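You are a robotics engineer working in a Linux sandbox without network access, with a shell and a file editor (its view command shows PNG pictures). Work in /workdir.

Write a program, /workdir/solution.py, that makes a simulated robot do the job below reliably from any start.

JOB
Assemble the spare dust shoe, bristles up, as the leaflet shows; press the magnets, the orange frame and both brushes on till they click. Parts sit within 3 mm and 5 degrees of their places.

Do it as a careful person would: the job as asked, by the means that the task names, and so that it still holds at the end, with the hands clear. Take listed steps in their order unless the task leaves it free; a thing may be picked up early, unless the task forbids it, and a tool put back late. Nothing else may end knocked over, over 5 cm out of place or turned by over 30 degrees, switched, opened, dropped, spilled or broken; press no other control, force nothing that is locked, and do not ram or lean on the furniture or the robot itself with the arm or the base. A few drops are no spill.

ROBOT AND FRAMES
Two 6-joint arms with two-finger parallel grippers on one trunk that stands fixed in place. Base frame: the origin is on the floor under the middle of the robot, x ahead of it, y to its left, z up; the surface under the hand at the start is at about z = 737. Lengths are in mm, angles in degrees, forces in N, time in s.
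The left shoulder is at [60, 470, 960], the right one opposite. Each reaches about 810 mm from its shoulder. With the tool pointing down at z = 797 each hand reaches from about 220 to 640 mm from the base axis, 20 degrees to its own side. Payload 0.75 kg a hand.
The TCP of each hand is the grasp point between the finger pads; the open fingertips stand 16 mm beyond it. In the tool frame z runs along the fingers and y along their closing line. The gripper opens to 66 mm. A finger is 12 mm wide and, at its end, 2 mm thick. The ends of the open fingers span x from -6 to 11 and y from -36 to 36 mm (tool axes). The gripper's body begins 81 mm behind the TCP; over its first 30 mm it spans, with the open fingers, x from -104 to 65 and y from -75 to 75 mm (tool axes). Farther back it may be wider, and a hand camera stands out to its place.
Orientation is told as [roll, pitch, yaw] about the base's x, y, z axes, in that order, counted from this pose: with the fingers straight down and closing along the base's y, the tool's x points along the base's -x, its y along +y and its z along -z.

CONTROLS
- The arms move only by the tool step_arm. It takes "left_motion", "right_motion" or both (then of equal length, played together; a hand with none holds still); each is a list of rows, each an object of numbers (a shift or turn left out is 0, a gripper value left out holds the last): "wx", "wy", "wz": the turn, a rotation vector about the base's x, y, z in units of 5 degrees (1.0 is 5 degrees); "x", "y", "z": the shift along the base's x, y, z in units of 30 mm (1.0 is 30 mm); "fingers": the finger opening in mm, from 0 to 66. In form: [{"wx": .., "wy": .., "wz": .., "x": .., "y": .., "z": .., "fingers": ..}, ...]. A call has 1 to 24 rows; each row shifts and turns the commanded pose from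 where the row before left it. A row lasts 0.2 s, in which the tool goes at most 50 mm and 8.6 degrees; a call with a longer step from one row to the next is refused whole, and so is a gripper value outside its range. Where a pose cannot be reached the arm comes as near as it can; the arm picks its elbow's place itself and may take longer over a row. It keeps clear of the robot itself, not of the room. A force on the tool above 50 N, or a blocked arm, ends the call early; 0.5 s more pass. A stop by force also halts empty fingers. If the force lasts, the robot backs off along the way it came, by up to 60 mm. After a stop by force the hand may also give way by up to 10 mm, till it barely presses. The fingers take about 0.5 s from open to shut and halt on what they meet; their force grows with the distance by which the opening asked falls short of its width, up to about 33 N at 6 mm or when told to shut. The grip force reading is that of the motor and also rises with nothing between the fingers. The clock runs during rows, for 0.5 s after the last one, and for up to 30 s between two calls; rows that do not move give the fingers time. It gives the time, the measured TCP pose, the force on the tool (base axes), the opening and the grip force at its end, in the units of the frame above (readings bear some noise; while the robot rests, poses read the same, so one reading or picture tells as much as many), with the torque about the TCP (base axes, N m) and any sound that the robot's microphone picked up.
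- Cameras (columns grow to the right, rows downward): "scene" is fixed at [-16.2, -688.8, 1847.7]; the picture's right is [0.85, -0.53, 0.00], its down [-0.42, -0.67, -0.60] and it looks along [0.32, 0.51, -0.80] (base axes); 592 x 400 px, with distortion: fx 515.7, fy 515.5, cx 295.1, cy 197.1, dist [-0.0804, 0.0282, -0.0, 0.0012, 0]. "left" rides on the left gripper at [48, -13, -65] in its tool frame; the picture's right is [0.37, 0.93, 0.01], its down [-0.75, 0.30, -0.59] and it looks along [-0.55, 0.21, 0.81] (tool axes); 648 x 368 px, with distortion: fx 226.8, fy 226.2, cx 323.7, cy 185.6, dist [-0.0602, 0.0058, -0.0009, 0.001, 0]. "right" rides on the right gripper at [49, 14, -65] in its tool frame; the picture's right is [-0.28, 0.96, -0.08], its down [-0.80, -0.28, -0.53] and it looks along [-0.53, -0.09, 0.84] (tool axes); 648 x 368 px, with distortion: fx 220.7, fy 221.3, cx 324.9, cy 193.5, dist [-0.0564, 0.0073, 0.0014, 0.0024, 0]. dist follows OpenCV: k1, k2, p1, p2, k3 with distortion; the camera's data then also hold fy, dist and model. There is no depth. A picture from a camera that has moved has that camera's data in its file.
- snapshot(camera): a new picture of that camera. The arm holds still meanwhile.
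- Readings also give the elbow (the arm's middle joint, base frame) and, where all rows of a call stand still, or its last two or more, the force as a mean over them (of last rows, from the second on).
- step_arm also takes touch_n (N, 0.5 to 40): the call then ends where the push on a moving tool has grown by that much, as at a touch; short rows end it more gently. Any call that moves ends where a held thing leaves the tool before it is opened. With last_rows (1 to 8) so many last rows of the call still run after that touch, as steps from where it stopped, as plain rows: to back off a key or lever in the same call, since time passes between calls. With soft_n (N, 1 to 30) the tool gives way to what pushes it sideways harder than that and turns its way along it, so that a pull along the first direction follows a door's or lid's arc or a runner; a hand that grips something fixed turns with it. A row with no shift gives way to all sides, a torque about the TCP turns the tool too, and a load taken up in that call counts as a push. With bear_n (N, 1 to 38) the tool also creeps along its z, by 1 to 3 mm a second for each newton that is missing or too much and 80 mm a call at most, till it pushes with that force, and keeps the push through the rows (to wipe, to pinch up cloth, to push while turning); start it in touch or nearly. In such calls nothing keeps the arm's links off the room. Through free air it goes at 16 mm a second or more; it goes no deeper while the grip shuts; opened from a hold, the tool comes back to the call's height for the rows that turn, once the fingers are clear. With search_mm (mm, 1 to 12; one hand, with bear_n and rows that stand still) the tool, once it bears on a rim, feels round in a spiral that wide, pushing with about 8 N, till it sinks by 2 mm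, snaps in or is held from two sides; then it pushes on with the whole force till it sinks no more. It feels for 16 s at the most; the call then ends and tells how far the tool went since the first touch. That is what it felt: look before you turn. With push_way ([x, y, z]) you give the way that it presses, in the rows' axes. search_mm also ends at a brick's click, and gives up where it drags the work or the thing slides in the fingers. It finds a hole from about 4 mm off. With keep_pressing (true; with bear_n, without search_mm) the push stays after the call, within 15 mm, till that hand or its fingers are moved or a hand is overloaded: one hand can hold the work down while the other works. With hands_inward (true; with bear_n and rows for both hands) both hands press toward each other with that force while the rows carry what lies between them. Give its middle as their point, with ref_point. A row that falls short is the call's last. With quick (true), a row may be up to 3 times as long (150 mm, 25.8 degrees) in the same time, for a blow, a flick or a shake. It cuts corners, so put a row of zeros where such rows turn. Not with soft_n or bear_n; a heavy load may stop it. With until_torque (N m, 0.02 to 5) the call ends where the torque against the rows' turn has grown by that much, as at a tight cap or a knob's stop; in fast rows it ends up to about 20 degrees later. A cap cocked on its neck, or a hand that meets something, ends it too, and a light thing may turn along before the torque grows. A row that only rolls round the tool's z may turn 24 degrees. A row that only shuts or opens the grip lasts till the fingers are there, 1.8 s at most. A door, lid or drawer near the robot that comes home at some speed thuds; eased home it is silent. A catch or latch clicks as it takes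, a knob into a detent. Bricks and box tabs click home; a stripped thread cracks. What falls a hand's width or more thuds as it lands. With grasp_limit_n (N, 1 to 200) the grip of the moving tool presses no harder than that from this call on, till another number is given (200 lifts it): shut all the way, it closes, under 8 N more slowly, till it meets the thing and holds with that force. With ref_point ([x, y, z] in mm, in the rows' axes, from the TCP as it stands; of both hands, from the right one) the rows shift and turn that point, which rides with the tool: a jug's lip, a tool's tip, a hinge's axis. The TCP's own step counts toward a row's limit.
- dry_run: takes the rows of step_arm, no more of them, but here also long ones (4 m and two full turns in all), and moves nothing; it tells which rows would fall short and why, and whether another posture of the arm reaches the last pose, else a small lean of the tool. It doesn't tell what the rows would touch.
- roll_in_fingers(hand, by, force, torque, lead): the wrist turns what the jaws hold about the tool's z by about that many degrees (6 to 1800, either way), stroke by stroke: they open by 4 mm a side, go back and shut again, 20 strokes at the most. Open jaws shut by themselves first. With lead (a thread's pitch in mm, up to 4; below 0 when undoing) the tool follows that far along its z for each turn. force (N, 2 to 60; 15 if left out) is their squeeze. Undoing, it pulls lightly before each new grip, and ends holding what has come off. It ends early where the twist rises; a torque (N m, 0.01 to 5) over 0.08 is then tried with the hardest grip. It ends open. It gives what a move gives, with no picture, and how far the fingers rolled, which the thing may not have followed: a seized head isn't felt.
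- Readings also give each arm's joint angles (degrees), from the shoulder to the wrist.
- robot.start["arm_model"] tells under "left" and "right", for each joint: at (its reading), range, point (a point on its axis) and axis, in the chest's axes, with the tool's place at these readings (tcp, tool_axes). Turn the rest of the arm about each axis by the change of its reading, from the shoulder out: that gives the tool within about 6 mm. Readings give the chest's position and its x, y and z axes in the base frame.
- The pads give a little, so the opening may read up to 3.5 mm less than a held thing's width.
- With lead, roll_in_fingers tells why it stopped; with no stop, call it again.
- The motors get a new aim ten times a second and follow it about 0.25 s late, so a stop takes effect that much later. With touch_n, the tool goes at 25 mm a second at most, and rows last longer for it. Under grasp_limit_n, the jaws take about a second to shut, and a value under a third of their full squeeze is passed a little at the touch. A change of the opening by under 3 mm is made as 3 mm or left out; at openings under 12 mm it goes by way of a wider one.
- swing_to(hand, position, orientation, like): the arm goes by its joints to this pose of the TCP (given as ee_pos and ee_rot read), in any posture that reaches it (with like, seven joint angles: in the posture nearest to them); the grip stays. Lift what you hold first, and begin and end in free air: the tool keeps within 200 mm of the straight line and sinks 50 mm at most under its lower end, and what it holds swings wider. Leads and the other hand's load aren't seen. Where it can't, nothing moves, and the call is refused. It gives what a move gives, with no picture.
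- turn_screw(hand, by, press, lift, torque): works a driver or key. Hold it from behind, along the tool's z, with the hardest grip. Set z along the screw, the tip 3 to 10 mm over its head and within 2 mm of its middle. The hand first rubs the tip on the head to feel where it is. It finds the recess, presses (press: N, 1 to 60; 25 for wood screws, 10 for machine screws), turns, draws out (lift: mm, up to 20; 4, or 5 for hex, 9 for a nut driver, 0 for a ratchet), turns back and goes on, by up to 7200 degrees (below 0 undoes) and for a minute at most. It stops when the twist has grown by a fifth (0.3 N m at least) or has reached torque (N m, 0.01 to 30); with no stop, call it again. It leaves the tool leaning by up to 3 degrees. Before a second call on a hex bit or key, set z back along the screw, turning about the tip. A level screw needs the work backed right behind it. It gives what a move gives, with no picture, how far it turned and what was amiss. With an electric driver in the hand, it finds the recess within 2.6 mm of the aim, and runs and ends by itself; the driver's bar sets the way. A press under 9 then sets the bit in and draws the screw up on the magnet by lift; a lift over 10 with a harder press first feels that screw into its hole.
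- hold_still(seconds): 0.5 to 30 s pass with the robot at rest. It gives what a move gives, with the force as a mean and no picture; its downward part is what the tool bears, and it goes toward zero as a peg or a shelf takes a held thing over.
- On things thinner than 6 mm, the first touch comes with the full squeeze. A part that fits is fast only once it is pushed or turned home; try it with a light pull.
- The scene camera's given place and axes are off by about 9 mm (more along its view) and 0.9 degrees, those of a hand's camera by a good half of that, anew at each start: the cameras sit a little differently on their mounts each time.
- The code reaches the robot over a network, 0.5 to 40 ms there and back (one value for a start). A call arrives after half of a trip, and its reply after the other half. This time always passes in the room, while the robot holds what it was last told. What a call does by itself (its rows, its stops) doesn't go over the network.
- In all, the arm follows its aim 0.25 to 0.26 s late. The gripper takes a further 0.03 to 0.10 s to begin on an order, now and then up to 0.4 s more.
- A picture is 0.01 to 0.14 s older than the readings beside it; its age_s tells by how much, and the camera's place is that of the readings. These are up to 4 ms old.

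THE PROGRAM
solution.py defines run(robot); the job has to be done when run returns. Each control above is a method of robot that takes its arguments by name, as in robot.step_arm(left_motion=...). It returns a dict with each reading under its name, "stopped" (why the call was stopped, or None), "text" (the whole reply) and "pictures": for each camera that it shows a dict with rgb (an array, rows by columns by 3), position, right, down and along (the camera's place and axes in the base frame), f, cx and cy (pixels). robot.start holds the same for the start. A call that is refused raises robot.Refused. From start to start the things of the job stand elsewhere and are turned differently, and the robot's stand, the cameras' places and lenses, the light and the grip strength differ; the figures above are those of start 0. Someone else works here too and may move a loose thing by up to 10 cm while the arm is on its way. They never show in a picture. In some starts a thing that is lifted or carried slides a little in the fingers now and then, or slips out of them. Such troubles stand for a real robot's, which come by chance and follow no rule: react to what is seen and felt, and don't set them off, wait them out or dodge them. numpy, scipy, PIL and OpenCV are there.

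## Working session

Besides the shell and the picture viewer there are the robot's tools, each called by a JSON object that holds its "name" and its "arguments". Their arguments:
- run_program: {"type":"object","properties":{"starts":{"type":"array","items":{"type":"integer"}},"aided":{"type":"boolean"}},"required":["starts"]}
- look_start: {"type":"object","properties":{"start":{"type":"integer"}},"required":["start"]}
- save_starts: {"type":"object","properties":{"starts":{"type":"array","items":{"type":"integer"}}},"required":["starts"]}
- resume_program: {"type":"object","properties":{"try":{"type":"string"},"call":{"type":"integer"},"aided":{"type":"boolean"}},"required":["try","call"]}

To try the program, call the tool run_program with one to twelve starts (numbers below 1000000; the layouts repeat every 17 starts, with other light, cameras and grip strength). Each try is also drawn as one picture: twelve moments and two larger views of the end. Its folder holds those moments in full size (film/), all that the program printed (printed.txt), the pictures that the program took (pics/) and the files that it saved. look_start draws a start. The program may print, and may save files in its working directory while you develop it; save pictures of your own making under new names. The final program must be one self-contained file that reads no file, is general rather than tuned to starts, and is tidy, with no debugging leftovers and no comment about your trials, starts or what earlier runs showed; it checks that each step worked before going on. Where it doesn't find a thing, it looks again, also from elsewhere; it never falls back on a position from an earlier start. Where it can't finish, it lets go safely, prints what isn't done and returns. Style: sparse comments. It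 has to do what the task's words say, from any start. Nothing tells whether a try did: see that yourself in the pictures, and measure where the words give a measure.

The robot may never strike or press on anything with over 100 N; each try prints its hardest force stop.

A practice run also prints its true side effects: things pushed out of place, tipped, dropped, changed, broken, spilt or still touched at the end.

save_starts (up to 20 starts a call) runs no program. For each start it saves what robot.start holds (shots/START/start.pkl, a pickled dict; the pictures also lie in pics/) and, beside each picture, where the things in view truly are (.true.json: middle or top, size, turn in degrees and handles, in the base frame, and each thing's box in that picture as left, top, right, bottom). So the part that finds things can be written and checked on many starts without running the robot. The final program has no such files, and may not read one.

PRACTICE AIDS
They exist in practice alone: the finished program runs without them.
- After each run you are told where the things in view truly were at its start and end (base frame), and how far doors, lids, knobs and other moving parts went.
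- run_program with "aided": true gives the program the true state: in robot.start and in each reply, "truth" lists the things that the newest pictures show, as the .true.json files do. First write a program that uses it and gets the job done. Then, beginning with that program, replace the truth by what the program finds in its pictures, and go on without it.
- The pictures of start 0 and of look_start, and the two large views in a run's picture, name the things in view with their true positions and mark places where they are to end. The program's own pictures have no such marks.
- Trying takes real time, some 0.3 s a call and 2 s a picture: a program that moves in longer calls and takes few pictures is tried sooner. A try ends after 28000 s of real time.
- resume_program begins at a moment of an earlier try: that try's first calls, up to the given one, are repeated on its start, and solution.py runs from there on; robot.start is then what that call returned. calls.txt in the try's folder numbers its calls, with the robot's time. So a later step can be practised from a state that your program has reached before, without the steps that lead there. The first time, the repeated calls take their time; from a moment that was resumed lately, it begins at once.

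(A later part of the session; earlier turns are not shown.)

```bash
cd /workdir && cat src/5*.py src/6*.py
```

```text
# ---------------------------------------------------------------- the bench

HOVER, CARRY, ROOM, SHADOW = 75.0, 28.0, 14.0, 27.0
PLATFORM_EDGE, PLATFORM_TOP = 212.0, 838.0


def box(x0, x1, y, z0, z1):
    """Points on the skin of a box that lies evenly about y = 0."""
    axes = [np.linspace(a, b, int((b - a) / 22) + 2) for a, b in ((x0, x1), (-y, y), (z0, z1))]
    return np.array([p for p in itertools.product(*axes) if p[0] in (x0, x1) or abs(p[1]) == y or p[2] == z1])


HAND_SKIN = np.vstack([box(-30, 30, 75, -105, -65), box(-104, -40, 22, -135, -93), box(40, 66, 30, -85, -55),
                       box(-38, 38, 38, -225, -150)[::2]])


def finger_edges(opening):
    back = np.array([0, 6, 14, 26, 42, 62.0])
    x0, x1, y0, y1 = Fingers(opening).section(back)
    return np.vstack([np.c_[x, side * y, TIP[2] - back] for x in (x0, x1) for y in (y0, y1) for side in (1, -1)])


def on_map(chart, points):
    cells = np.rint((points[..., :2] - GRID[0, 0]) / CELL).astype(int)
    return chart[cells[..., 0].clip(0, chart.shape[0] - 1), cells[..., 1].clip(0, chart.shape[1] - 1)]


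class Bench:
    """The table, the kit on it and whatever else stands there."""

    def __init__(self, level, scale):
        self.level, self.scale = level, scale
        self.body = Part('body', Body(), scale)
        self.frame = Part('frame', Frame(), scale, seat=(0, 0, 16))
        self.brushes = [Part('wide brush', Brush(45, 1), scale, seat=(0, 0, 26)),
                        Part('narrow brush', Brush(47, -1), scale, seat=(0, 0, 26))]
        self.inserts = [Part('collar', Collar(), scale, seat=(0, 0, 4)),
                        Part('grille', Grille(), scale, seat=(SPAN, 0, 10))]
        self.magnets = [Part(name, LyingMagnet(), scale, seat=(*socket, 10))
                        for name, socket in zip(('first magnet', 'second magnet'), SOCKETS)]
        self.parts = [self.body, self.frame, *self.brushes, *self.inserts, *self.magnets]
        self.shoe = [self.body]
        self.fixed = np.zeros(GRID.shape[:2], np.float32)
        self.bare = np.ones(GRID.shape[:2], np.uint8)

    def others(self, part):
        return [other for other in self.parts if other is not part and other.pose is not None]

    @property
    def anchor(self):
        """The part by which the shoe is best seen."""
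        return self.frame if self.frame in self.shoe else self.body

    def loose(self):
        return [part for part in self.parts if part not in self.shoe]

    def askew(self, part):
        """Whether a loose part rests on something other than the table."""
        return part.pose[2, 3] > self.level + 2 or tilt_of(part.pose) > 2 * DEG

    def levelled(self, part, T):
        return flat(*T[:2, 3], self.level + part.seat[2, 3] * (part in self.shoe), yaw_of(T))

    def place(self, part, T):
        """Sets a part's pose; the parts of the shoe go together."""
        for member in self.shoe if part in self.shoe else [part]:
            member.pose = None
            if T is not None:
                member.pose = member.last = T @ inv(part.seat) @ member.seat

    def join(self, part):
        self.shoe.append(part)
        self.place(self.body, self.body.last)

    def footprint(self, part):
        """The distance of each cell of the map from a part."""
        return part.distance(np.dstack([GRID, np.full(GRID.shape[:2], part.pose[2, 3] + 4)]))

    def chart(self, views):
        """Maps the free table, and the height of all that is no part, from where the table shows."""
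        views = [view.without(self.others(None)) for view in views]

        def shows(z, benefit=-0.03):
            plans = [view.plan(view.colours['table'] - 0.35, self.level + z) for view in views]
            return (sum(vote * np.sqrt(weight) for vote, weight in plans) + benefit > 0).astype(np.uint8)

        nearest = np.min([self.footprint(part) for part in self.others(None)], 0)
        bare = opened(shows(0, 0.06 * (nearest < 50) - 0.03) | (nearest < 8), 6)
        patches = cv2.findContours(closed(opened(bare, 9), 45), cv2.RETR_EXTERNAL, cv2.CHAIN_APPROX_SIMPLE)[0]
        table = cv2.fillConvexPoly(np.zeros_like(bare), cv2.convexHull(max(patches, key=cv2.contourArea)), 1)
        self.bare = cv2.medianBlur(bare | (nearest < SHADOW), 3) * table
        height = np.full(table.shape, 290.0)
        for z in (90, 70, 56, 44, 34, 26, 18):
            height[shows(z) > 0] = z
        # What hides much of the table, as a leaflet does, leans back from its foot.
        taken = (self.bare == 0) & (np.cumsum(cv2.erode(table, disc(15)), 0) > 0)
        taken &= table + opened(taken, 45) > 0
        depth = GRID[..., 0] - np.maximum.accumulate(GRID[..., 0] * ~taken)
        self.fixed = (np.minimum(height, 30 + 2.2 * depth) * taken).astype(np.float32)
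        self.fixed[GRID[..., 0] < PLATFORM_EDGE] = PLATFORM_TOP - self.level

    def guesses(self, views, part, region=True):
        """Where a part may lie in these views, best first, each with a mark from 0 to 1."""
        others, found = self.others(part), []
        rivals = [other for other in others if part.shape.colour in ('metal', other.shape.colour)]
        allowed = closed(self.bare, 30) * region
        for other in rivals:
            allowed = allowed * (self.footprint(other) > 3)
        if part.is_magnet:
            allowed = allowed * (room_in(opened(self.fixed > 0, 15) == 0) > 10)
        clear = [view.without(others) for view in views] if part.is_magnet else views
        for score, T in candidates(clear, part, self.levelled(part, np.eye(4))[2, 3], 6 + 14 * part.is_magnet, allowed):
            guess = part.at(T)
            if part.is_magnet:
                near = np.argsort([norm(view.eye - guess.place) + 999 * (not view.shows(guess.place)) for view in clear])
                match = max((Blob(views[k], guess, others, 6) for k in near[:3]), key=lambda blob: blob.share)
            else:
                match = Match(views, guess, spread(5, 0.5, 0.1, 10), others, radii=(5, 4, 2.5, 2.5, 1.5))
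            points = apply(match.pose, part.volume(4))
            if all((other.distance(points) < 0).mean() < 0.15 for other in rivals):
                found.append((score * match.share, self.levelled(part, match.pose)))
        return sorted(found, key=lambda guess: -guess[0])

    def match(self, view, part, T, off):
        """The best match for a part shifted and turned a little from a pose, at the same level."""
        part, others = part.at(T), self.others(part)
        if part.is_magnet:
            return Blob(view, part, others, off)
        steps = np.linspace(-off, off, 2 * int(off / 1.2) + 1)
        yaws = np.linspace(-off, off, 5) if part.shape.symmetry == 1 else [0]
        starts = []
        for yaw in yaws:
            turned = twisted(T, np.r_[0, 0, 0, 0, 0, yaw * DEG], part.middle)
            poses = shift(*np.array(list(itertools.product(steps, steps))).T, 0) @ turned
            scores = contrast(view, part.at(turned), poses, others, reach=2.0)
            starts.append((scores.max(), poses[scores.argmax()]))
        doubt = spread(off / 2, 0.02, 0.01, max(yaws[-1] / 2, 0.01))
        return max((Match([view], part, doubt, others, start=start, radii=(4, 2.5, 1.5))
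                    for start in (T, max(starts, key=lambda item: item[0])[1])), key=lambda match: match.share)

    def identify(self, view, part, T):
        """Places a part that lies somewhere near a pose, flat or on what stands there; False if it is not seen."""
        starts = [self.levelled(part, T)] + [T for _, T in self.guesses([view], part, around(part.at(T).place, 35))[:2]]
        level = [self.match(view, part, start, 6) for start in starts]
        leaning = []
        for start in starts if not part.is_magnet and (part not in self.shoe or len(self.shoe) == 1) else []:
            rest = on_map(self.skyline(), apply(start, part.volume(4))).max() - self.level
            leaning += [Match([view], part.at(raised(start, z)), spread(5, 5, 6, 6), self.others(part),
                              radii=(10, 7, 7, 4, 4, 2.5, 1.5)) for z in (rest - 4, rest / 2) if 0 < rest < 80]
        match = max((match for match in level + leaning if match.sure),
                    key=lambda match: match.share + 0.12 * (match in level), default=None)
        if match:
            part.shape = match.shape
            flat_on_table = norm(gap(self.levelled(part, match.pose), match.pose, part.middle) / spread(9, 3, 3, 9)) < 1
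            self.place(part, self.levelled(part, match.pose) if flat_on_table else match.pose)
        return bool(match)

    def track(self, view, part, off):
        """Updates a part that lies about where it was; False if it is not seen there."""
        match = self.match(view, part, part.pose, off)
        if not match.whole:
            return True
        if not match.sure or type(match.shape) is not type(part.shape):
            return False
        self.place(part, twisted(part.pose, gap(part.pose, match.pose, part.middle) * [1, 1, 0, 0, 0, 1], part.middle))
        if isinstance(part.shape, Grille):
            part.pose = along_spokes(view, part)
        return True

    def follow(self, view, part, off):
        """Tracks a loose part, or the shoe by whichever of its large parts shows; True if it was seen."""
        if part in self.shoe:
            return any(self.track(view, mark, off) for mark in (self.frame, self.body, *self.brushes) if mark in self.shoe)
        # A dark part's edges can vanish in its own shadow.
        return self.track(view, part, off) or part.shape.colour == 'dark' and view.table_in(part) < 0.03

    def surprise(self, view):
        """What has changed, if the view shows the table in a part's place or a thing on the free table."""
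        for part in self.others(None):
            if part.shape.colour != 'metal' and norm(part.place - view.eye) < 320 and view.table_in(part) > 0.35:
                return f'the {part.name} has moved'
        thing, weight = view.plan(view.colours['thing'], self.level)
        new = (thing > 0.8) & (weight > 0.5) & (cv2.erode(self.bare, disc(12)) > 0)
        cells = np.c_[GRID[new], np.full(new.sum(), self.level + 1)]
        rays = cells[:, None] + (view.eye - cells)[:, None] * np.linspace(0, 1, 50)[:, None]
        new[new] = headroom(cv2.dilate(self.skyline(), disc(21)), rays) > 0
        return 'something stands on the free table' if opened(new, 6).sum() > 50 else None

    def skyline(self, skipped=()):
        """The height of everything but the skipped parts."""
        heights = self.fixed.copy()
        for part in self.others(None):
            if part not in skipped:
                top = part.pose[2, 3] - self.level + getattr(part.shape, 'top', part.shape.height) * part.scale
                heights = np.maximum(heights, np.float32(top) * (self.footprint(part) < 1.5))
        return heights + np.float32(self.level)

    def spots(self, part, count, region=True, skipped=()):
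        """Poses with room for a part in a region of the table."""
        skipped = [other for other in self.parts if other.name == part.name or other in skipped]
        free = cv2.erode(self.bare, disc(ROOM)) * region * (self.skyline(skipped) < self.level + 1)
        room = room_in(free)
        if room.max() <= ROOM:
            raise Failed(f'no room for the {part.name}')
        points = part.volume(6)
        cells = RANDOM.choice(GRID[room > ROOM], 12000)
        poses = flat(*cells.T, self.level, RANDOM.uniform(-np.pi, np.pi, len(cells))) @ shift(-part.middle[0], 0, 0)
        return poses[on_map(room, apply(poses, points[points[:, 2] < 1][::2])).min(1) > ROOM][:count]

    def detour(self, part, spots):
        """The cost of carrying a part to each spot and on to the body, and of leaving it near an edge."""
        places = apply(spots, part.middle)
        edge = on_map(room_in(self.bare), places)
        return (norm(places - part.place) + norm(places - self.body.last[:3, 3])) / 600 + 0.8 * ramp(edge, 110, 30)


def room_in(region):
    return cv2.distanceTransform(region.astype(np.uint8), cv2.DIST_L2, 5) * CELL


def around(point, radius):
    return norm(GRID - point[:2]) < radius


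def headroom(chart, points):
    return (points[..., 2] - on_map(chart, points)).min(-1)


class Grips:
    """The ways to hold a part, as tool poses in its frame, leaning about the closing line."""

    def __init__(self, bench, part, grips=None, leans=(0, -12, 12, -24, 24, -36, 36), margin=16):
        rows = itertools.product(part.shape.grips if grips is None else grips, (0, np.pi), leans)
        x, y, z, across, width, half_turn, lean = np.array([(*grip, a, b * DEG) for grip, a, b in rows]).T
        self.poses = (flat(x * part.scale, y * part.scale, z * part.scale, across + half_turn - np.pi / 2)
                      @ shift(3 * np.sin(lean), 0, 4.9 * np.abs(np.sin(lean))) @ turn('y', -lean) @ DOWN @ shift(*-TIP))
        self.bench, self.lean, self.width = bench, np.abs(lean), width * part.scale
        self.strain = 0.025 * np.hypot(x - part.shape.middle[0], y) + 2 * np.abs(np.sin(2 * across)) * (part.shape.symmetry == 2)
        self.fingers = np.array([finger_edges(min(w + margin, WIDE_OPEN)) for w in self.width])

    def costs(self, arm, poses, skipped, only=True):
        """How awkward each grip is with the part at each pose; infinite where the hand does not get there."""
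        tools = np.asarray(poses)[:, None] @ self.poses
        q = arm.solve(tools)
        fits = in_range(q, 3 * DEG) & in_range(arm.solve(raised(tools, HOVER)), 1 * DEG) & only
        skyline = self.bench.skyline(skipped[:1])
        skin = apply(tools[fits], HAND_SKIN)
        fingers = apply(tools[fits], self.fingers[np.nonzero(fits)[1]])
        clear = ((headroom(cv2.dilate(skyline, disc(15)), skin) > 7)
                 & (headroom(cv2.dilate(self.bench.skyline(skipped), disc(6)), fingers) > 0))
        cost = np.full(fits.shape, np.inf)
        crowded = sum(0.4 * ramp(headroom(cv2.dilate(skyline, disc(room)), skin), 12, 0) for room in (30, 54))
        cost[fits] = np.where(clear, crowded, np.inf)
        return (cost + 0.5 * ramp(q[..., 2], 62 * DEG, 39 * DEG) + 0.5 * ramp(q[..., 4], 35 * DEG, 17 * DEG)
                + 0.2 * ramp(np.abs(q[..., 5]), 90 * DEG, 170 * DEG) + 0.3 * np.abs(q[..., 3]))


# ---------------------------------------------------------------- looking and moving

TABLE_GUESS = 740.0


class Changed(Failed):
    """The bench no longer looks as mapped."""


def cheapest(costs):
    return np.unravel_index(costs.argmin(), costs.shape)


class Hands:
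    """Both arms at the bench; one works while the other waits beside its shoulder."""

    def __init__(self, robot):
        self.robot = robot
        self.arms = [Arm(robot, 'left'), Arm(robot, 'right')]
        self.bench = Bench(TABLE_GUESS, 0.97)
        self.working, self.wary = None, True

    def look(self, arm):
        arm.read(self.robot.hold_still(seconds=0.5))
        reply = self.robot.snapshot(camera=arm.side)
        arm.listen(reply)
        return View(arm, reply['pictures'][arm.side])

    def costs(self, grips, poses, skipped, only=(True, True)):
        """By arm, pose and grip; a little chance keeps a second try from repeating the first."""
        costs = np.array([grips.costs(arm, poses, skipped, use) for arm, use in zip(self.arms, only)])
        return costs + RANDOM.uniform(0, 0.15, (2, 1, len(grips.poses)))

    def route(self, arm, stations):
        """The cost and the joint positions of a way through these stations, lifted over what stands there."""
        held = apply(arm.load.pose, arm.load.volume(8)) if arm.load else finger_edges(WIDE_OPEN)
        skin = np.vstack([HAND_SKIN, finger_edges(arm.opening), finger_edges(0), held])
        pace = np.array([2.2, 2.2, 3, 6, 4, 8] if arm.load else [4, 4, 5, 8, 6, 8]) * DEG
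        path = []
        for a, b in zip(stations, stations[1:]):
            count = int(np.abs((b - a) / pace).max()) + 2
            path += [a + (b - a) * (k + 1) / count for k in range(count)]
        tools = np.array([forward(arm.shoulder, q + arm.offsets)[0] for q in path])
        room = headroom(cv2.dilate(self.bench.skyline(), disc(18)), apply(tools, skin))
        lifts = maximum_filter1d(np.clip(22 - room, 0, None), 5)
        path = arm.solve(np.array([raised(arm.pose, lifts[0]), *raised(tools, lifts),
                                   *raised(tools[-1], np.arange(0, lifts[-1] + 1, 15)[::-1])]))
        return lifts.max() + 6 * len(path) if lifts.max() < 110 and in_range(path, -5 * DEG).all() else np.inf, path

    def go(self, arm, goal):
        """Takes a hand through free air to a pose."""
        if self.working not in (None, arm):
            self.park(self.working)
        self.working = arm
        start, end = arm.joints, arm.solve(goal)
        drawn_in = [np.r_[q[0], np.array([5, 88, 0, 87]) * DEG, q[5]] for q in (start, end)]
        turning = [[np.r_[(start + share * (end - start))[:5], q[5]] for q in (start, end)] for share in (0, 0.5, 1)]
        cost, path = min((self.route(arm, [start, *stations, end]) for stations in ([], *turning, drawn_in)),
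                         key=lambda route: route[0])
        if not np.isfinite(cost):
            raise Failed(f'no free way for the {arm.side} hand')
        arm.follow(path, fingers=None if arm.load else WIDE_OPEN)

    def park(self, arm):
        self.working = None
        self.go(arm, shift(300, arm.shoulder[1], 1020) @ DOWN)
        self.working = None

    def overview(self, arm):
        y, yaw = (230, -15) if arm.side == 'left' else (-120, 15)
        views = []
        for x, z, pitch in ((250, 980, 0), (370, 980, 0), (480, 950, -18)):
            self.go(arm, shift(x, y, z) @ turn('y', pitch * DEG) @ turn('z', yaw * DEG) @ DOWN)
            views.append(self.look(arm))
        return views

    def look_round(self, arm, target):
        """Views of a point from postures that differ in every joint."""
        views, sign = [], 1 if arm.side == 'left' else -1
        bearing = np.arctan2(*(target - arm.shoulder)[1::-1])
        for reach, swing, spin, height in ((400, 0, 0, 330), (540, -14, -70, 390), (540, 8, 60, 390), (545, 0, 150, 350)):
            wrist = apply(flat(*arm.shoulder[:2], target[2], bearing + sign * swing * DEG), [reach, 0, height])
            sight = (target - wrist) / norm(target - wrist)
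            axis = np.cross(sight, UP)
            lean = pose(rot(axis / norm(axis) * np.arccos(-sight[2])), wrist + HAND * sight)
            goal = lean @ turn('z', bearing + sign * spin * DEG) @ DOWN
            if in_range(arm.solve(goal)):
                self.go(arm, goal)
                views.append(self.look(arm))
        return views

    def survey(self):
        """Calibrates both arms on the body and the frame; returns the views taken."""
        marks = [self.bench.body, self.bench.frame]
        views, mounts, sightings = [], {}, []

        def note(new):
            views.extend(new)
            for view, part in itertools.product(new, marks):
                match = sighting(view, part, TABLE_GUESS)
                if match:
                    sightings.append((view, part, match))

        for arm in self.arms:
            self.park(arm)
        for arm in self.arms:
            new = self.overview(arm)
            information = find_mount(new).information
            mounts[arm] = arm.mount, np.linalg.cholesky(information).T
            tones = []
            for view in new:
                view.locate()
                tone, weight = view.plan(greyness(cv2.blur(view.rgb, (3, 3))), TABLE_GUESS)
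                tones.append(tone[(weight > 0.1) & (np.abs(GRID - [420, 110]) < [110, 270]).all(-1)])
            arm.table_tone = np.median(np.concatenate(tones))
            note(new)
        target = np.mean([part.at(T).place for part in marks for _, T in candidates(views, part, TABLE_GUESS, 1)], 0)
        for arm in self.arms[::-1]:
            note(self.look_round(arm, target))
        level, scale, _ = calibrate(mounts, sightings, TABLE_GUESS)
        self.bench = Bench(level, scale)
        for view in views:
            view.locate()
        return views

    def close_look(self, place, distance):
        """A view of a place on the bench from near by, or None."""
        mark = Part('mark', Magnet(), T=shift(*place[:2], max(place[2], self.bench.level + 10)))
        grips = Grips(self.bench, mark, wall_grips(0, 0, range(0, 180, 15), 0, 50), np.arange(-48, 49, 12))
        grips.poses = grips.poses @ shift(0, 0, -distance)
        costs = self.costs(grips, [mark.pose], [])[:, 0] + 1.5 * grips.lean
        for cost, arm in zip(costs, self.arms):
            sights = (grips.poses @ arm.mount)[:, None, :3, 3] * np.linspace(0.1, 1, 40)[:, None]
            cost += 2 * (headroom(cv2.dilate(self.bench.skyline(), disc(9)), mark.pose[:3, 3] + sights) < 0)
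            cost += ramp(on_map(room_in(closed(self.bench.bare, 30)), place - 0.3 * sights[:, -1]), 30, 0)
            cost += 0.3 * (arm is not self.working) + 5 * bool(arm.load)
        k, index = cheapest(costs)
        if not np.isfinite(costs[k, index]):
            return None
        self.go(self.arms[k], mark.pose @ grips.poses[index])
        return self.look(self.arms[k])

    def confirm(self, part, T, views):
        """Looks closely whether a part lies near a pose; if so, it is placed there."""
        view = self.close_look(part.at(self.bench.levelled(part, T)).place, 110 if part.shape.symmetry == 1 else 70)
        views += filter(None, [view])
        return view is not None and self.bench.identify(view, part, T)

    def blind_spot(self, views, near, avoided):
        """The place where the most table is yet to be seen, the nearer to a point the sooner."""
        bench = self.bench
        plans = [view.plan(view.colours['table'], bench.level) for view in views]
        unseen = ramp(np.max([(table > 0.7) * weight for table, weight in plans], 0), 1.0, 0.0)
        unseen *= closed(bench.bare, 24) * (bench.fixed < 60)
        for part in bench.others(None):
            unseen *= bench.footprint(part) > 3
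        unseen = cv2.blur(unseen ** 3, (7, 7)) / (1 + (norm(GRID - near[:2]) / 120) ** 2)
        for place in avoided:
            unseen *= ~around(place, 50)
        return np.r_[GRID[cheapest(-unseen)], bench.level]

    def find(self, part, views, patience=0):
        """Looks for a part where it was last, then where the views suggest, then where they showed nothing."""
        self.bench.place(part, None)
        if part.last is not None and self.confirm(part, part.last, views):
            return True
        near = np.mean([other.place for other in self.bench.others(None)], 0) if part.last is None else part.last[:3, 3]
        refuted, searched = [], []
        while True:
            guesses = [T for mark, T in self.bench.guesses(views, part)
                       if mark > 0.15 + 0.15 * sum(norm(part.at(T).place - place) < 15 for place in refuted)]
            if guesses and len(refuted) < 4 + len(searched):
                if self.confirm(part, guesses[0], views):
                    return True
                refuted.append(part.at(guesses[0]).place)
            elif len(searched) < patience:
                searched.append(self.blind_spot(views, near, searched))
                views += filter(None, [self.close_look(searched[-1], 130)])
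            else:
                return False

    def lay_out(self):
        """Calibrates, finds the kit and maps the table."""
        views = self.survey()
        bench = self.bench
        for part in bench.parts:
            bench.place(part, next((T for mark, T in bench.guesses(views, part) if mark > 0.15), None))
        bench.chart(views)
        for part in bench.parts:
            self.find(part, views, 8)
        bench.chart(views)

    def look_over(self):
        return [view for arm in sorted(self.arms, key=lambda arm: arm is not self.working) for view in self.overview(arm)]

    def take_stock(self):
        """Looks the whole bench over and finds what has moved; True if anything had."""
        bench, views = self.bench, self.look_over()
        doubtful = {part: part.pose for part in [bench.anchor, *bench.loose()] if part.pose is None or part.is_magnet
                    or Match(views, part, spread(0.7, 0.3, 0.1, 0.5), bench.others(part), radii=(1.5,)).share < 0.5}
        for part in doubtful:
            if not part.is_magnet:
                bench.place(part, None)
        for part in sorted(doubtful, key=lambda part: (part.is_magnet, doubtful[part] is None)):
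            self.find(part, views)
        return any(T is None or part.pose is None or norm(part.at(T).place - part.place) > 8 for part, T in doubtful.items())
```

```bash
cd /workdir && cat src/7*.py src/8*.py
```

```text
# ---------------------------------------------------------------- handling

REGRIP_COST = 1.2
LEANING_REACH = 720.0
TIPPING_TURN = 80 * DEG


class Handling(Hands):
    """Picking parts up and putting them down."""

    def watch(self, arm, part=None, off=6.0):
        """Looks whether all is as mapped, and brings the load and one part up to date; True if that was seen."""
        view = self.look(arm)
        if arm.load:
            self.measure_load(view)
        seen = part is not None and self.bench.follow(view, part, off)
        change = self.wary and self.bench.surprise(view)
        if change:
            raise Changed(change)
        return seen

    def pick(self, arm, part, grips, index):
        bench, grip, width = self.bench, grips.poses[index], grips.width[index]
        round_part, planned, askew = part.shape.symmetry == np.inf, yaw_of(part.pose), bench.askew(part)

        def goal():
            return part.pose @ turn('z', (planned - yaw_of(part.pose)) * round_part) @ grip

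        def check(off, needed):
            if not self.watch(arm, part, off) and needed or abs(wrap(yaw_of(part.pose) - planned)) > 25 * DEG:
                bench.place(part, None)
                raise Failed(f'the {part.name} is not where it was')

        self.go(arm, raised(goal(), HOVER - 40) @ shift(0, 0, -40))
        check(6, not askew)
        arm.line(raised(goal(), part.shape.height + 10 - apply(grip, TIP)[2]), fingers=width + 16)
        check(3, part.is_magnet and not askew)
        arm.line(raised(goal(), 8))
        arm.settle(goal(), within=1.3)
        arm.fingers(0)
        if abs(arm.opening - width + 1) > (2.2 if part.shape.colour == 'metal' and not askew else 6):
            bench.place(part, bench.levelled(part, part.pose))
            bench.place(part, None)
            self.release(arm, width)
            raise Failed(f'the fingers missed the {part.name}')
        held = inv(arm.pose) @ part.pose
        held[1, 3] -= apply(inv(arm.pose) @ goal(), TIP)[1]
        arm.load, arm.load_width, arm.slipped = part.at(held), arm.opening, False
        bench.place(part, None)
        if part.shape.colour != 'metal':
            self.measure_load(self.look(arm))
        arm.line(raised(arm.pose, CARRY))
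        self.feel_load(arm)

    def held_part(self, arm):
        return next(part for part in self.bench.parts if part.name == arm.load.name)

    def feel_load(self, arm):
        part = self.held_part(arm)
        part.last = arm.pose @ arm.load.pose
        if arm.slipped or arm.opening < arm.load_width - max(3.5, 0.4 * arm.load_width):
            arm.load, arm.slipped = None, False
            raise Failed(f'the {part.name} slipped out')

    def measure_load(self, view):
        """Updates how the load sits in the fingers, where it shows beside them."""
        arm, load = view.arm, view.load[0]
        self.feel_load(arm)
        if load.shape.colour == 'metal':
            return
        axes = np.kron(np.eye(2), view.tool[:3, :3])

        def fitted(slide, radii):
            doubt = np.diag(np.square([slide, 0.5, slide, 1 * DEG, 2 * slide * DEG, 2 * DEG]))
            return Match([view], load, axes @ doubt @ axes.T, point=apply(inv(arm.load.pose), TIP), radii=radii)

        match = fitted(0.5, (4, 2.5, 1.5))
        if match.share < 0.7:
            match = max(match, fitted(3, (12, 8, 5, 2.5, 1.5)), fitted(5, (25, 18, 12, 8, 5, 2.5, 1.5)),
                        key=lambda other: other.share + 0.15 * (other is match))
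        if match.share > 0.55 and match.count > 12:
            arm.load.pose = inv(view.tool) @ match.pose

    def release(self, arm, width, height=HOVER):
        arm.load = None
        arm.fingers(width + 12)
        arm.line(raised(arm.pose, height))

    def put(self, arm, place):
        part = self.held_part(arm)
        self.go(arm, raised(place @ inv(arm.load.pose), CARRY))
        self.watch(arm)
        goal = place @ inv(arm.load.pose)
        arm.line(raised(goal, 8))
        arm.line(raised(goal, -0.7), pace=3, free=False)
        self.feel_load(arm)
        part.shape = arm.load.shape
        self.bench.place(part, place)
        self.release(arm, arm.load_width + 4)

    def set_down(self, arm):
        """Puts what a hand holds on a near piece of the table that it sees to be free."""
        view = self.look(arm)
        table, weight = view.plan(view.colours['table'], self.bench.level)
        spots = self.bench.spots(arm.load, 900, (table > 0.5) | (weight < 0.1))
        grips = Grips(self.bench, arm.load, [(0, 0, 0, 0, arm.load_width)], [0])
        grips.poses[:] = inv(arm.load.pose)
        costs = (grips.costs(arm, raised(spots, 4), [])[:, 0] + 3 * self.bench.detour(view.load[0], spots)
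                 + 2 * (on_map(weight, apply(spots, arm.load.middle)) < 0.1))
        if not np.isfinite(costs.min(initial=np.inf)):
            raise Failed(f'no place to set the {arm.load.name} down')
        self.put(arm, spots[costs.argmin()])

    def relocate(self, part, spots, extra, limit=np.inf):
        """Moves a part to the cheapest of these spots; False if none comes under the limit."""
        grips = Grips(self.bench, part, leans=range(-54, 55, 9)) if part.is_magnet else Grips(self.bench, part)
        beneath = self.bench.shoe if self.bench.askew(part) else []
        taking = self.costs(grips, [part.pose], [part])
        if not np.isfinite(taking.min()):
            taking = self.costs(grips, [part.pose], [part, *beneath])
        costs = (taking + 1.5 * grips.lean + grips.strain + self.costs(grips, spots, [part], np.isfinite(taking))
                 + np.reshape(extra, (-1, 1)))
        if not costs.min(initial=np.inf) < limit:
            return False
        k, spot, index = cheapest(np.where(costs < limit, costs, np.inf) + self.bench.detour(part, spots)[:, None])
        self.pick(self.arms[k], part, grips, index)
        self.put(self.arms[k], spots[spot])
        return True

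    def set_aside(self, part, region=True):
        """Moves a part to a region of the table, if it can be near the arm that works on the shoe."""
        spots = self.bench.spots(part, 400, region)
        shoulder = min((arm.shoulder for arm in self.arms), key=lambda point: norm(point - self.bench.body.last[:3, 3]))
        return self.relocate(part, spots, 1.5 * ramp(norm((apply(spots, part.middle) - shoulder)[:, :2]), 500, 720))

    def make_room(self, part):
        """Moves away the neighbour that is most in the way; the body only while little is fitted to it."""
        bench = self.bench
        distance = bench.footprint(part)
        movable = bench.loose() + [bench.body] * (len(bench.shoe) <= 3)
        nearness = {other: distance[bench.footprint(other) < 3].min() - other.shape.height / 2
                    for other in movable if other.name != part.name and other.pose is not None}
        for other in sorted(nearness, key=nearness.get):
            if nearness[other] < 70 and self.set_aside(other, distance > 55 + other.shape.height):
                return
        raise Failed(f'the hands cannot get at the {part.name}')

    def fetch(self, part, grips, using):
        """Picks a part up with a grip that suits its use (costs by arm and grip) and returns which.

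        Where that is not to be had, it shifts the part or a neighbour instead and returns None.
        """
        direct = self.costs(grips, [part.pose], [part])[:, 0] + using
        if direct.min() > using.min() + REGRIP_COST:
            within_reach = around(self.arms[cheapest(using)[0]].shoulder, LEANING_REACH + part.middle[0])
            spots = self.bench.spots(part, 600, within_reach)
            later = (self.costs(grips, spots, [part], using < using.min() + 2.5) + using[:, None]).min((0, 2))
            usable = np.isfinite(later)
            if self.relocate(part, spots[usable], later[usable] + REGRIP_COST, direct.min()):
                return None
        if not np.isfinite(direct.min()):
            return self.make_room(part)
        k, index = cheapest(direct)
        self.pick(self.arms[k], part, grips, index)
        return k, index

    def stand(self, magnet, next_grips, next_use):
        """Takes a lying magnet with the hand leaning one way and sets it upright leaning the other."""
        grips = Grips(self.bench, magnet, magnet.shape.grips[:1], (-44, -39, -34, 34, 39, 44))
        ahead = np.sign(grips.poses[:, 0, 2])
        grips.poses = shift(-2.5 * ahead, 0, 0) @ grips.poses
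        upright = Part(magnet.name, Magnet(), magnet.scale)
        spots = self.bench.spots(upright, 600)
        costs = np.full((2, len(spots), len(ahead)), np.inf)
        turns = {}
        for sign in (1, -1):
            turns[sign] = shift(0, 0, 8.3 * magnet.scale) @ turn('y', sign * TIPPING_TURN) @ shift(*-magnet.middle)
            costs = np.minimum(costs, self.costs(grips, spots @ turns[sign], [magnet], [ahead == sign] * 2))
        onward = self.costs(next_grips, spots, [magnet], next_use < next_use.min() + 0.5) + next_use[:, None]
        costs += (np.minimum(onward.min((0, 2)) - next_use.min(), 2.5) + self.bench.detour(magnet, spots))[:, None]
        costs += 0.5 * (grips.poses[:, 2, 0] < 0)
        if not np.isfinite(costs.min()):
            raise Failed(f'no place to stand the {magnet.name}')
        taken = self.fetch(magnet, grips, costs.min(1))
        if taken:
            k, index = taken
            arm = self.arms[k]
            arm.load = upright.at(arm.load.pose @ inv(turns[ahead[index]]))
            self.put(arm, spots[costs[k, :, index].argmin()])


# ---------------------------------------------------------------- the job

PECK = 4.5
OFFSETS = np.mgrid[-5.2:5.3:0.4, -3.6:3.7:0.4].reshape(2, -1).T
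PRESS_FORCES = (8, 17, 24, 30, 35, 40)


def next_aim(pecks):
    """The offset, in the tool's level axes, that most likely meets the seat after these pecks (offset, height)."""
    def meets(offsets):
        return np.exp(-(norm(offsets) / 1.15) ** 4)

    belief = 1 / (1 + norm(OFFSETS / [1.8, 1.3]) ** 2) ** 2
    for offset, height in pecks:
        if height > max(height for _, height in pecks) - 2.5:
            belief = belief * (1 - 0.8 * meets(OFFSETS - offset))
    return OFFSETS[(meets(OFFSETS[:, None] - OFFSETS) @ belief).argmax()]


class Job(Handling):

    @property
    def latched(self):
        """How many parts are clicked home: a pop is one coming loose again."""
        return sum(arm.clicks - arm.pops for arm in self.arms)

    def clicked(self, part):
        """Whether this part and each one fitted before it is latched."""
        return self.latched > sum(other.shape.clicks for other in self.bench.shoe[1:] if other is not part)

    def seek(self, part):
        """Finds a lost part. On the body the small ones hardly show, so there the fingers feel for it."""
        bench = self.bench
        if part not in bench.shoe and part.last is not None:
            seat = bench.body.pose @ part.seat
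            if norm((part.last - seat)[:2, 3]) < 14 and bench.askew(part.at(part.last)):
                part.shape = Magnet() if part.is_magnet else part.shape
                return bench.place(part, seat)
        if not self.find(part, self.look_over(), 8):
            if part.is_magnet and part.last is not None:
                self.make_room(part.at(bench.levelled(part, part.last)))
            raise Failed(f'the {part.name} is not to be found')

    def lay_ready(self, part):
        """Sees to it that a part is found and lies flat on the table."""
        if part.pose is None:
            self.seek(part)
        if self.bench.askew(part) and not self.set_aside(part):
            self.make_room(part)
            raise Failed(f'the {part.name} lies askew')

    def awkwardness(self, poses):
        """How hard it is to work on the shoe from straight above, at each of these poses."""
        bench = self.bench
        ends = apply(poses, np.array([[-47, 0, 0], [126, 0, 0], [46, 45, 0], [46, -45, 0]]) * bench.scale)
        tall, low = (on_map(room_in(bench.fixed < height), ends).min(1) for height in (70, 1))
        costs = []
        for arm in self.arms:
            reach = norm((ends - arm.shoulder)[..., :2])
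            fetching = sum(ramp(norm((part.place - arm.shoulder)[:2]), 570, 700) for part in bench.others(bench.body))
            costs.append(1.5 * ramp(reach.max(1), 510, 570) + 9 * ramp(reach.max(1), 570, 690)
                         + 3 * ramp(reach.min(1), 280, 200) + 0.3 * fetching)
        return np.min(costs, 0) + 4 * ramp(tall, 115, 60) + ramp(low, 90, 30)

    def place_body(self):
        """Brings the body within easy reach of one arm, clearing a place for it if need be."""
        bench, body = self.bench, self.bench.body
        for part in [body, *bench.loose()]:
            self.lay_ready(part)
        burdens = {part: 1.5 if part is bench.frame else 0.9 for part in bench.loose()}
        points = body.volume(10)
        for _ in range(8):
            spots = bench.spots(body, 3000, skipped=bench.parts)
            blocked = {part: on_map(bench.footprint(part), apply(spots, points[points[:, 2] < 1])).min(1) < 24
                       for part in burdens}
            clearing = sum(blocked[part] * burdens[part] for part in burdens)
            costs = self.awkwardness(spots) + clearing + REGRIP_COST
            if costs.min(initial=np.inf) >= self.awkwardness(body.pose[None])[0]:
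                return
            best = costs.argmin()
            blocker = next((part for part in burdens if blocked[part][best]), None)
            if blocker:
                if not self.set_aside(blocker, bench.footprint(body.at(spots[best])) > 25):
                    burdens[blocker] = 20
            else:
                good = np.nonzero((clearing == 0) & (costs < costs[best] + 1))[0][:200]
                if not self.relocate(body, spots[good], 2 * costs[good]):
                    self.make_room(body)

    def blindness(self, arm, part, grip):
        """How badly the camera would see a part held like this over its seat, and the shoe beneath."""
        bench, view = self.bench, View(arm, self.robot.start['pictures'][arm.side])
        held = part.at(raised(bench.body.pose @ part.seat, CARRY))
        view.joints, view.opening, view.load = arm.solve(held.pose @ grip), part.shape.band, [held]
        view.locate()
        return (vagueness(view, held, spread(2, 0.7, 1, 3))
                + 1.5 * vagueness(view, bench.anchor, spread(2, 0.1, 0.1, 2), bench.others(bench.anchor)))

    def ways_to_fit(self, part):
        """The grips for fitting a part, its equivalent seats, and the costs by arm, seat and grip."""
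        bench, shape = self.bench, Magnet() if part.is_magnet else part.shape
        grips = Grips(bench, Part(part.name, shape, part.scale), shape.fitting_grips)
        seats = part.seat @ turn('z', np.arange(1 if shape.symmetry == 1 else 8) * 45 * DEG)
        costs = self.costs(grips, bench.body.pose @ seats, [part, *bench.shoe]) + 3 * grips.lean + grips.strain
        if shape.symmetry == 1:
            for k, seat, index in zip(*np.nonzero(np.isfinite(costs))):
                costs[k, seat, index] += 0.7 * self.blindness(self.arms[k], part, grips.poses[index])
        return grips, seats, costs

    def insert(self, arm, part, seat):
        """Feels the held part into its seat, pushes it down and lets go."""
        bench, shape = self.bench, part.shape
        away = -4 * getattr(shape, 'opens', 0) * bench.body.pose[:3, 0] * (bench.brushes[0] in bench.shoe)
        entry, pecks, felt = shape.entry * part.scale, [], 0.0

        def goal(height):
            return raised(bench.body.pose @ seat @ inv(arm.load.pose), entry + felt + height)

        self.go(arm, shift(*2 * away) @ goal(CARRY + 6))
        self.watch(arm, bench.body)
        for count in range(20):
            if count % 4 == 0:
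                arm.line(shift(*1.5 * away) @ goal(16))
                self.watch(arm, bench.body, 3)
                point = apply(arm.load.pose, [SOCKETS[0, 0] * part.scale * (shape.symmetry == 1), 0, 0])
                axes = turn('z', yaw_of(goal(0)))[:2, :2]
                trim = arm.settle(goal(4), point, away=away)
            target = shift(*axes @ next_aim(pecks), 0) @ goal(0)
            arm.approach(twisted(target, trim, point), PECK, away)
            trim += 0.4 * np.clip(gap(arm.pose, target, point), -1.5, 1.5) * [1, 1, 0, 0, 0, 1]
            if -3 < gap(target, arm.pose, point)[2] < -1.2:
                arm.line(raised(arm.pose, -3), pace=2, free=False)
            reached = gap(goal(0), arm.pose, point)
            if reached[2] < -3 or self.clicked(part):
                break
            pecks.append((reached[:2] @ axes, reached[2] + felt))
            felt = max(felt, reached[2] + felt - 0.3)
        else:
            arm.line(shift(*away) @ goal(CARRY))
            raise Failed(f'the {part.name} does not go in')
        arm.line(raised(arm.pose, gap(arm.pose, goal(-entry - 1), point)[2]), pace=3, free=False)
        arm.bear(8)
        arm.bear(0)
        bench.join(part)
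        self.release(arm, arm.load_width)

    def way_to_press(self, part, spots):
        """The arm, its pose in the part's frame and its opening."""
        bench = self.bench
        if part.is_magnet and bench.frame in bench.shoe:
            # Only an edge of the fingertips gets into the frame's eye.
            grips = Grips(bench, part, spots, (-24, -16, 16, 24), margin=0)
            uphill = grips.poses[:, :2, 0] * np.sign(grips.poses[:, 2:3, 0])
            grips.poses = shift(*3.5 * uphill.T, 0) @ grips.poses
            fingers = apply(part.pose @ grips.poses, finger_edges(0))
            cramped = sum(4 * ramp(brush.distance(fingers).min(1), 3, -9) for brush in bench.brushes if brush in bench.shoe)
        else:
            grips, cramped = Grips(bench, part, spots, np.arange(-30, 31, 6), margin=0), 0
        costs = self.costs(grips, [part.pose], [part, *bench.shoe])[:, 0] + 4 * grips.lean + cramped
        k, index = cheapest(costs)
        if not np.isfinite(costs[k, index]):
            raise Failed(f'no hand can press the {part.name}')
        return self.arms[k], grips.poses[index], min(grips.width[index], WIDE_OPEN)

    def press(self, part, spots):
        """Presses on a fitted part until it clicks; returns how high above its seat it was felt."""
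        shape, before = part.shape, self.latched
        arm, grip, opening = self.way_to_press(part, spots)
        self.go(arm, raised(part.pose @ grip, HOVER))
        seen = self.watch(arm, part, 8)
        arm.fingers(opening)
        arm.line(raised(part.pose @ grip, 14))
        self.watch(arm, part, 3 if seen else 8)
        goal = part.pose @ grip

        def height():
            return gap(goal, arm.pose, TIP)[2]

        try:
            aimed = twisted(goal, arm.settle(raised(goal, 5), within=1.0), TIP)
            arm.approach(aimed, 3)
            for depth in np.arange(3, shape.give + 7, 3):
                if height() > 2 - depth:
                    break
                arm.line(raised(goal, -depth - 3), free=False)
            else:
                return -np.inf
            for force in PRESS_FORCES if shape.clicks else PRESS_FORCES[:1]:
                if not (self.clicked(part) or part.is_magnet and self.latched > before):
                    arm.bear(force)
            return height()
        finally:
            arm.bear(0)
            if shape.give:
                arm.fingers(arm.opening - 16)
            arm.line(raised(goal, HOVER))

    def press_home(self, part):
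        """Presses a part, and again those that may have popped loose; True once all is home."""
        if not part.shape.clicks:
            return -2 < self.press(part, part.shape.presses[0]) < 3.2
        for spots in part.shape.presses:
            if not self.clicked(part):
                self.press(part, spots)
            for other in self.bench.shoe[1:-1]:
                if other.shape.clicks and any(arm.pops for arm in self.arms) and not self.clicked(part):
                    self.press(other, other.shape.presses[0])
        return self.clicked(part)

    def mount(self, part):
        """Gets a part into its seat, after whatever standing up, regripping or clearing that takes."""
        for _ in range(8):
            grips, seats, costs = self.ways_to_fit(part)
            if not np.isfinite(costs.min()):
                self.make_room(self.bench.body)
            elif isinstance(part.shape, LyingMagnet):
                self.stand(part, grips, costs.min(1))
            elif taken := self.fetch(part, grips, costs.min(1)):
                k, index = taken
                planned = seats[costs[k, :, index].argmin()] @ grips.poses[index] @ self.arms[k].load.pose
                return self.insert(self.arms[k], part, seats[np.abs(wrap(yaw_of(seats) - yaw_of(planned))).argmin()])
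        raise Failed(f'no way to take the {part.name}')

    def fit(self, part):
        bench = self.bench
        if bench.anchor.pose is None:
            self.seek(bench.anchor)
        if part not in bench.shoe:
            if len(bench.shoe) <= 2:
                self.place_body()
            self.lay_ready(part)
            self.mount(part)
        if not self.press_home(part):
            bench.shoe.remove(part)
            bench.place(part, None)
            raise Failed(f'the {part.name} is not home')

    def withdraw(self):
        """Lifts the working hand and sets down what it holds."""
        arm, self.wary = self.working, False
        if arm is None:
            return
        if arm.load:
            with suppress(Failed):
                self.feel_load(arm)
        if arm.load and not self.clicked(None):
            arm.line(raised(arm.pose, 20))
            self.set_down(arm)
        else:
            self.release(arm, arm.opening, np.clip(self.bench.level + 100 - apply(arm.pose, TIP)[2], 1, HOVER))

    def persist(self, part):
        """Fits a part, taking stock and trying again after each mishap."""
        trouble, self.wary = None, True
        for _ in range(10):
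            try:
                if trouble:
                    self.withdraw()
                    if part not in self.bench.shoe and self.clicked(part):
                        self.bench.join(part)
                    self.wary = self.take_stock() or not isinstance(trouble, Changed)
                return self.fit(part)
            except Failed as failure:
                trouble = failure
                print(f'Trying again: {trouble}.')
        self.withdraw()
        raise trouble

    def finish(self):
        """Lets go of anything still held, once it rests on something, and takes both hands clear."""
        for arm in sorted(self.arms, key=lambda arm: arm is not self.working):
            try:
                if arm.load:
                    points = apply(arm.pose @ arm.load.pose, arm.load.volume(4))
                    arm.line(raised(arm.pose, -headroom(self.bench.skyline(), points)), pace=4, free=False)
                    self.release(arm, arm.opening)
                self.park(arm)
            except (Failed, self.robot.Refused) as trouble:
                print(f'The {arm.side} hand is not clear: {trouble}.')


def run(robot):
    job, done = Job(robot), []
    try:
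        job.lay_out()
        bench = job.bench
        for part in [*bench.magnets, *bench.inserts, bench.frame, *bench.brushes]:
            job.persist(part)
            done.append(part)
        print('The dust shoe is assembled.')
    except (Failed, robot.Refused) as trouble:
        missing = ', '.join(part.name for part in job.bench.parts[1:] if part not in done)
        print(f'Stopped: {trouble}. Not fitted: {missing}.')
    job.finish()
```

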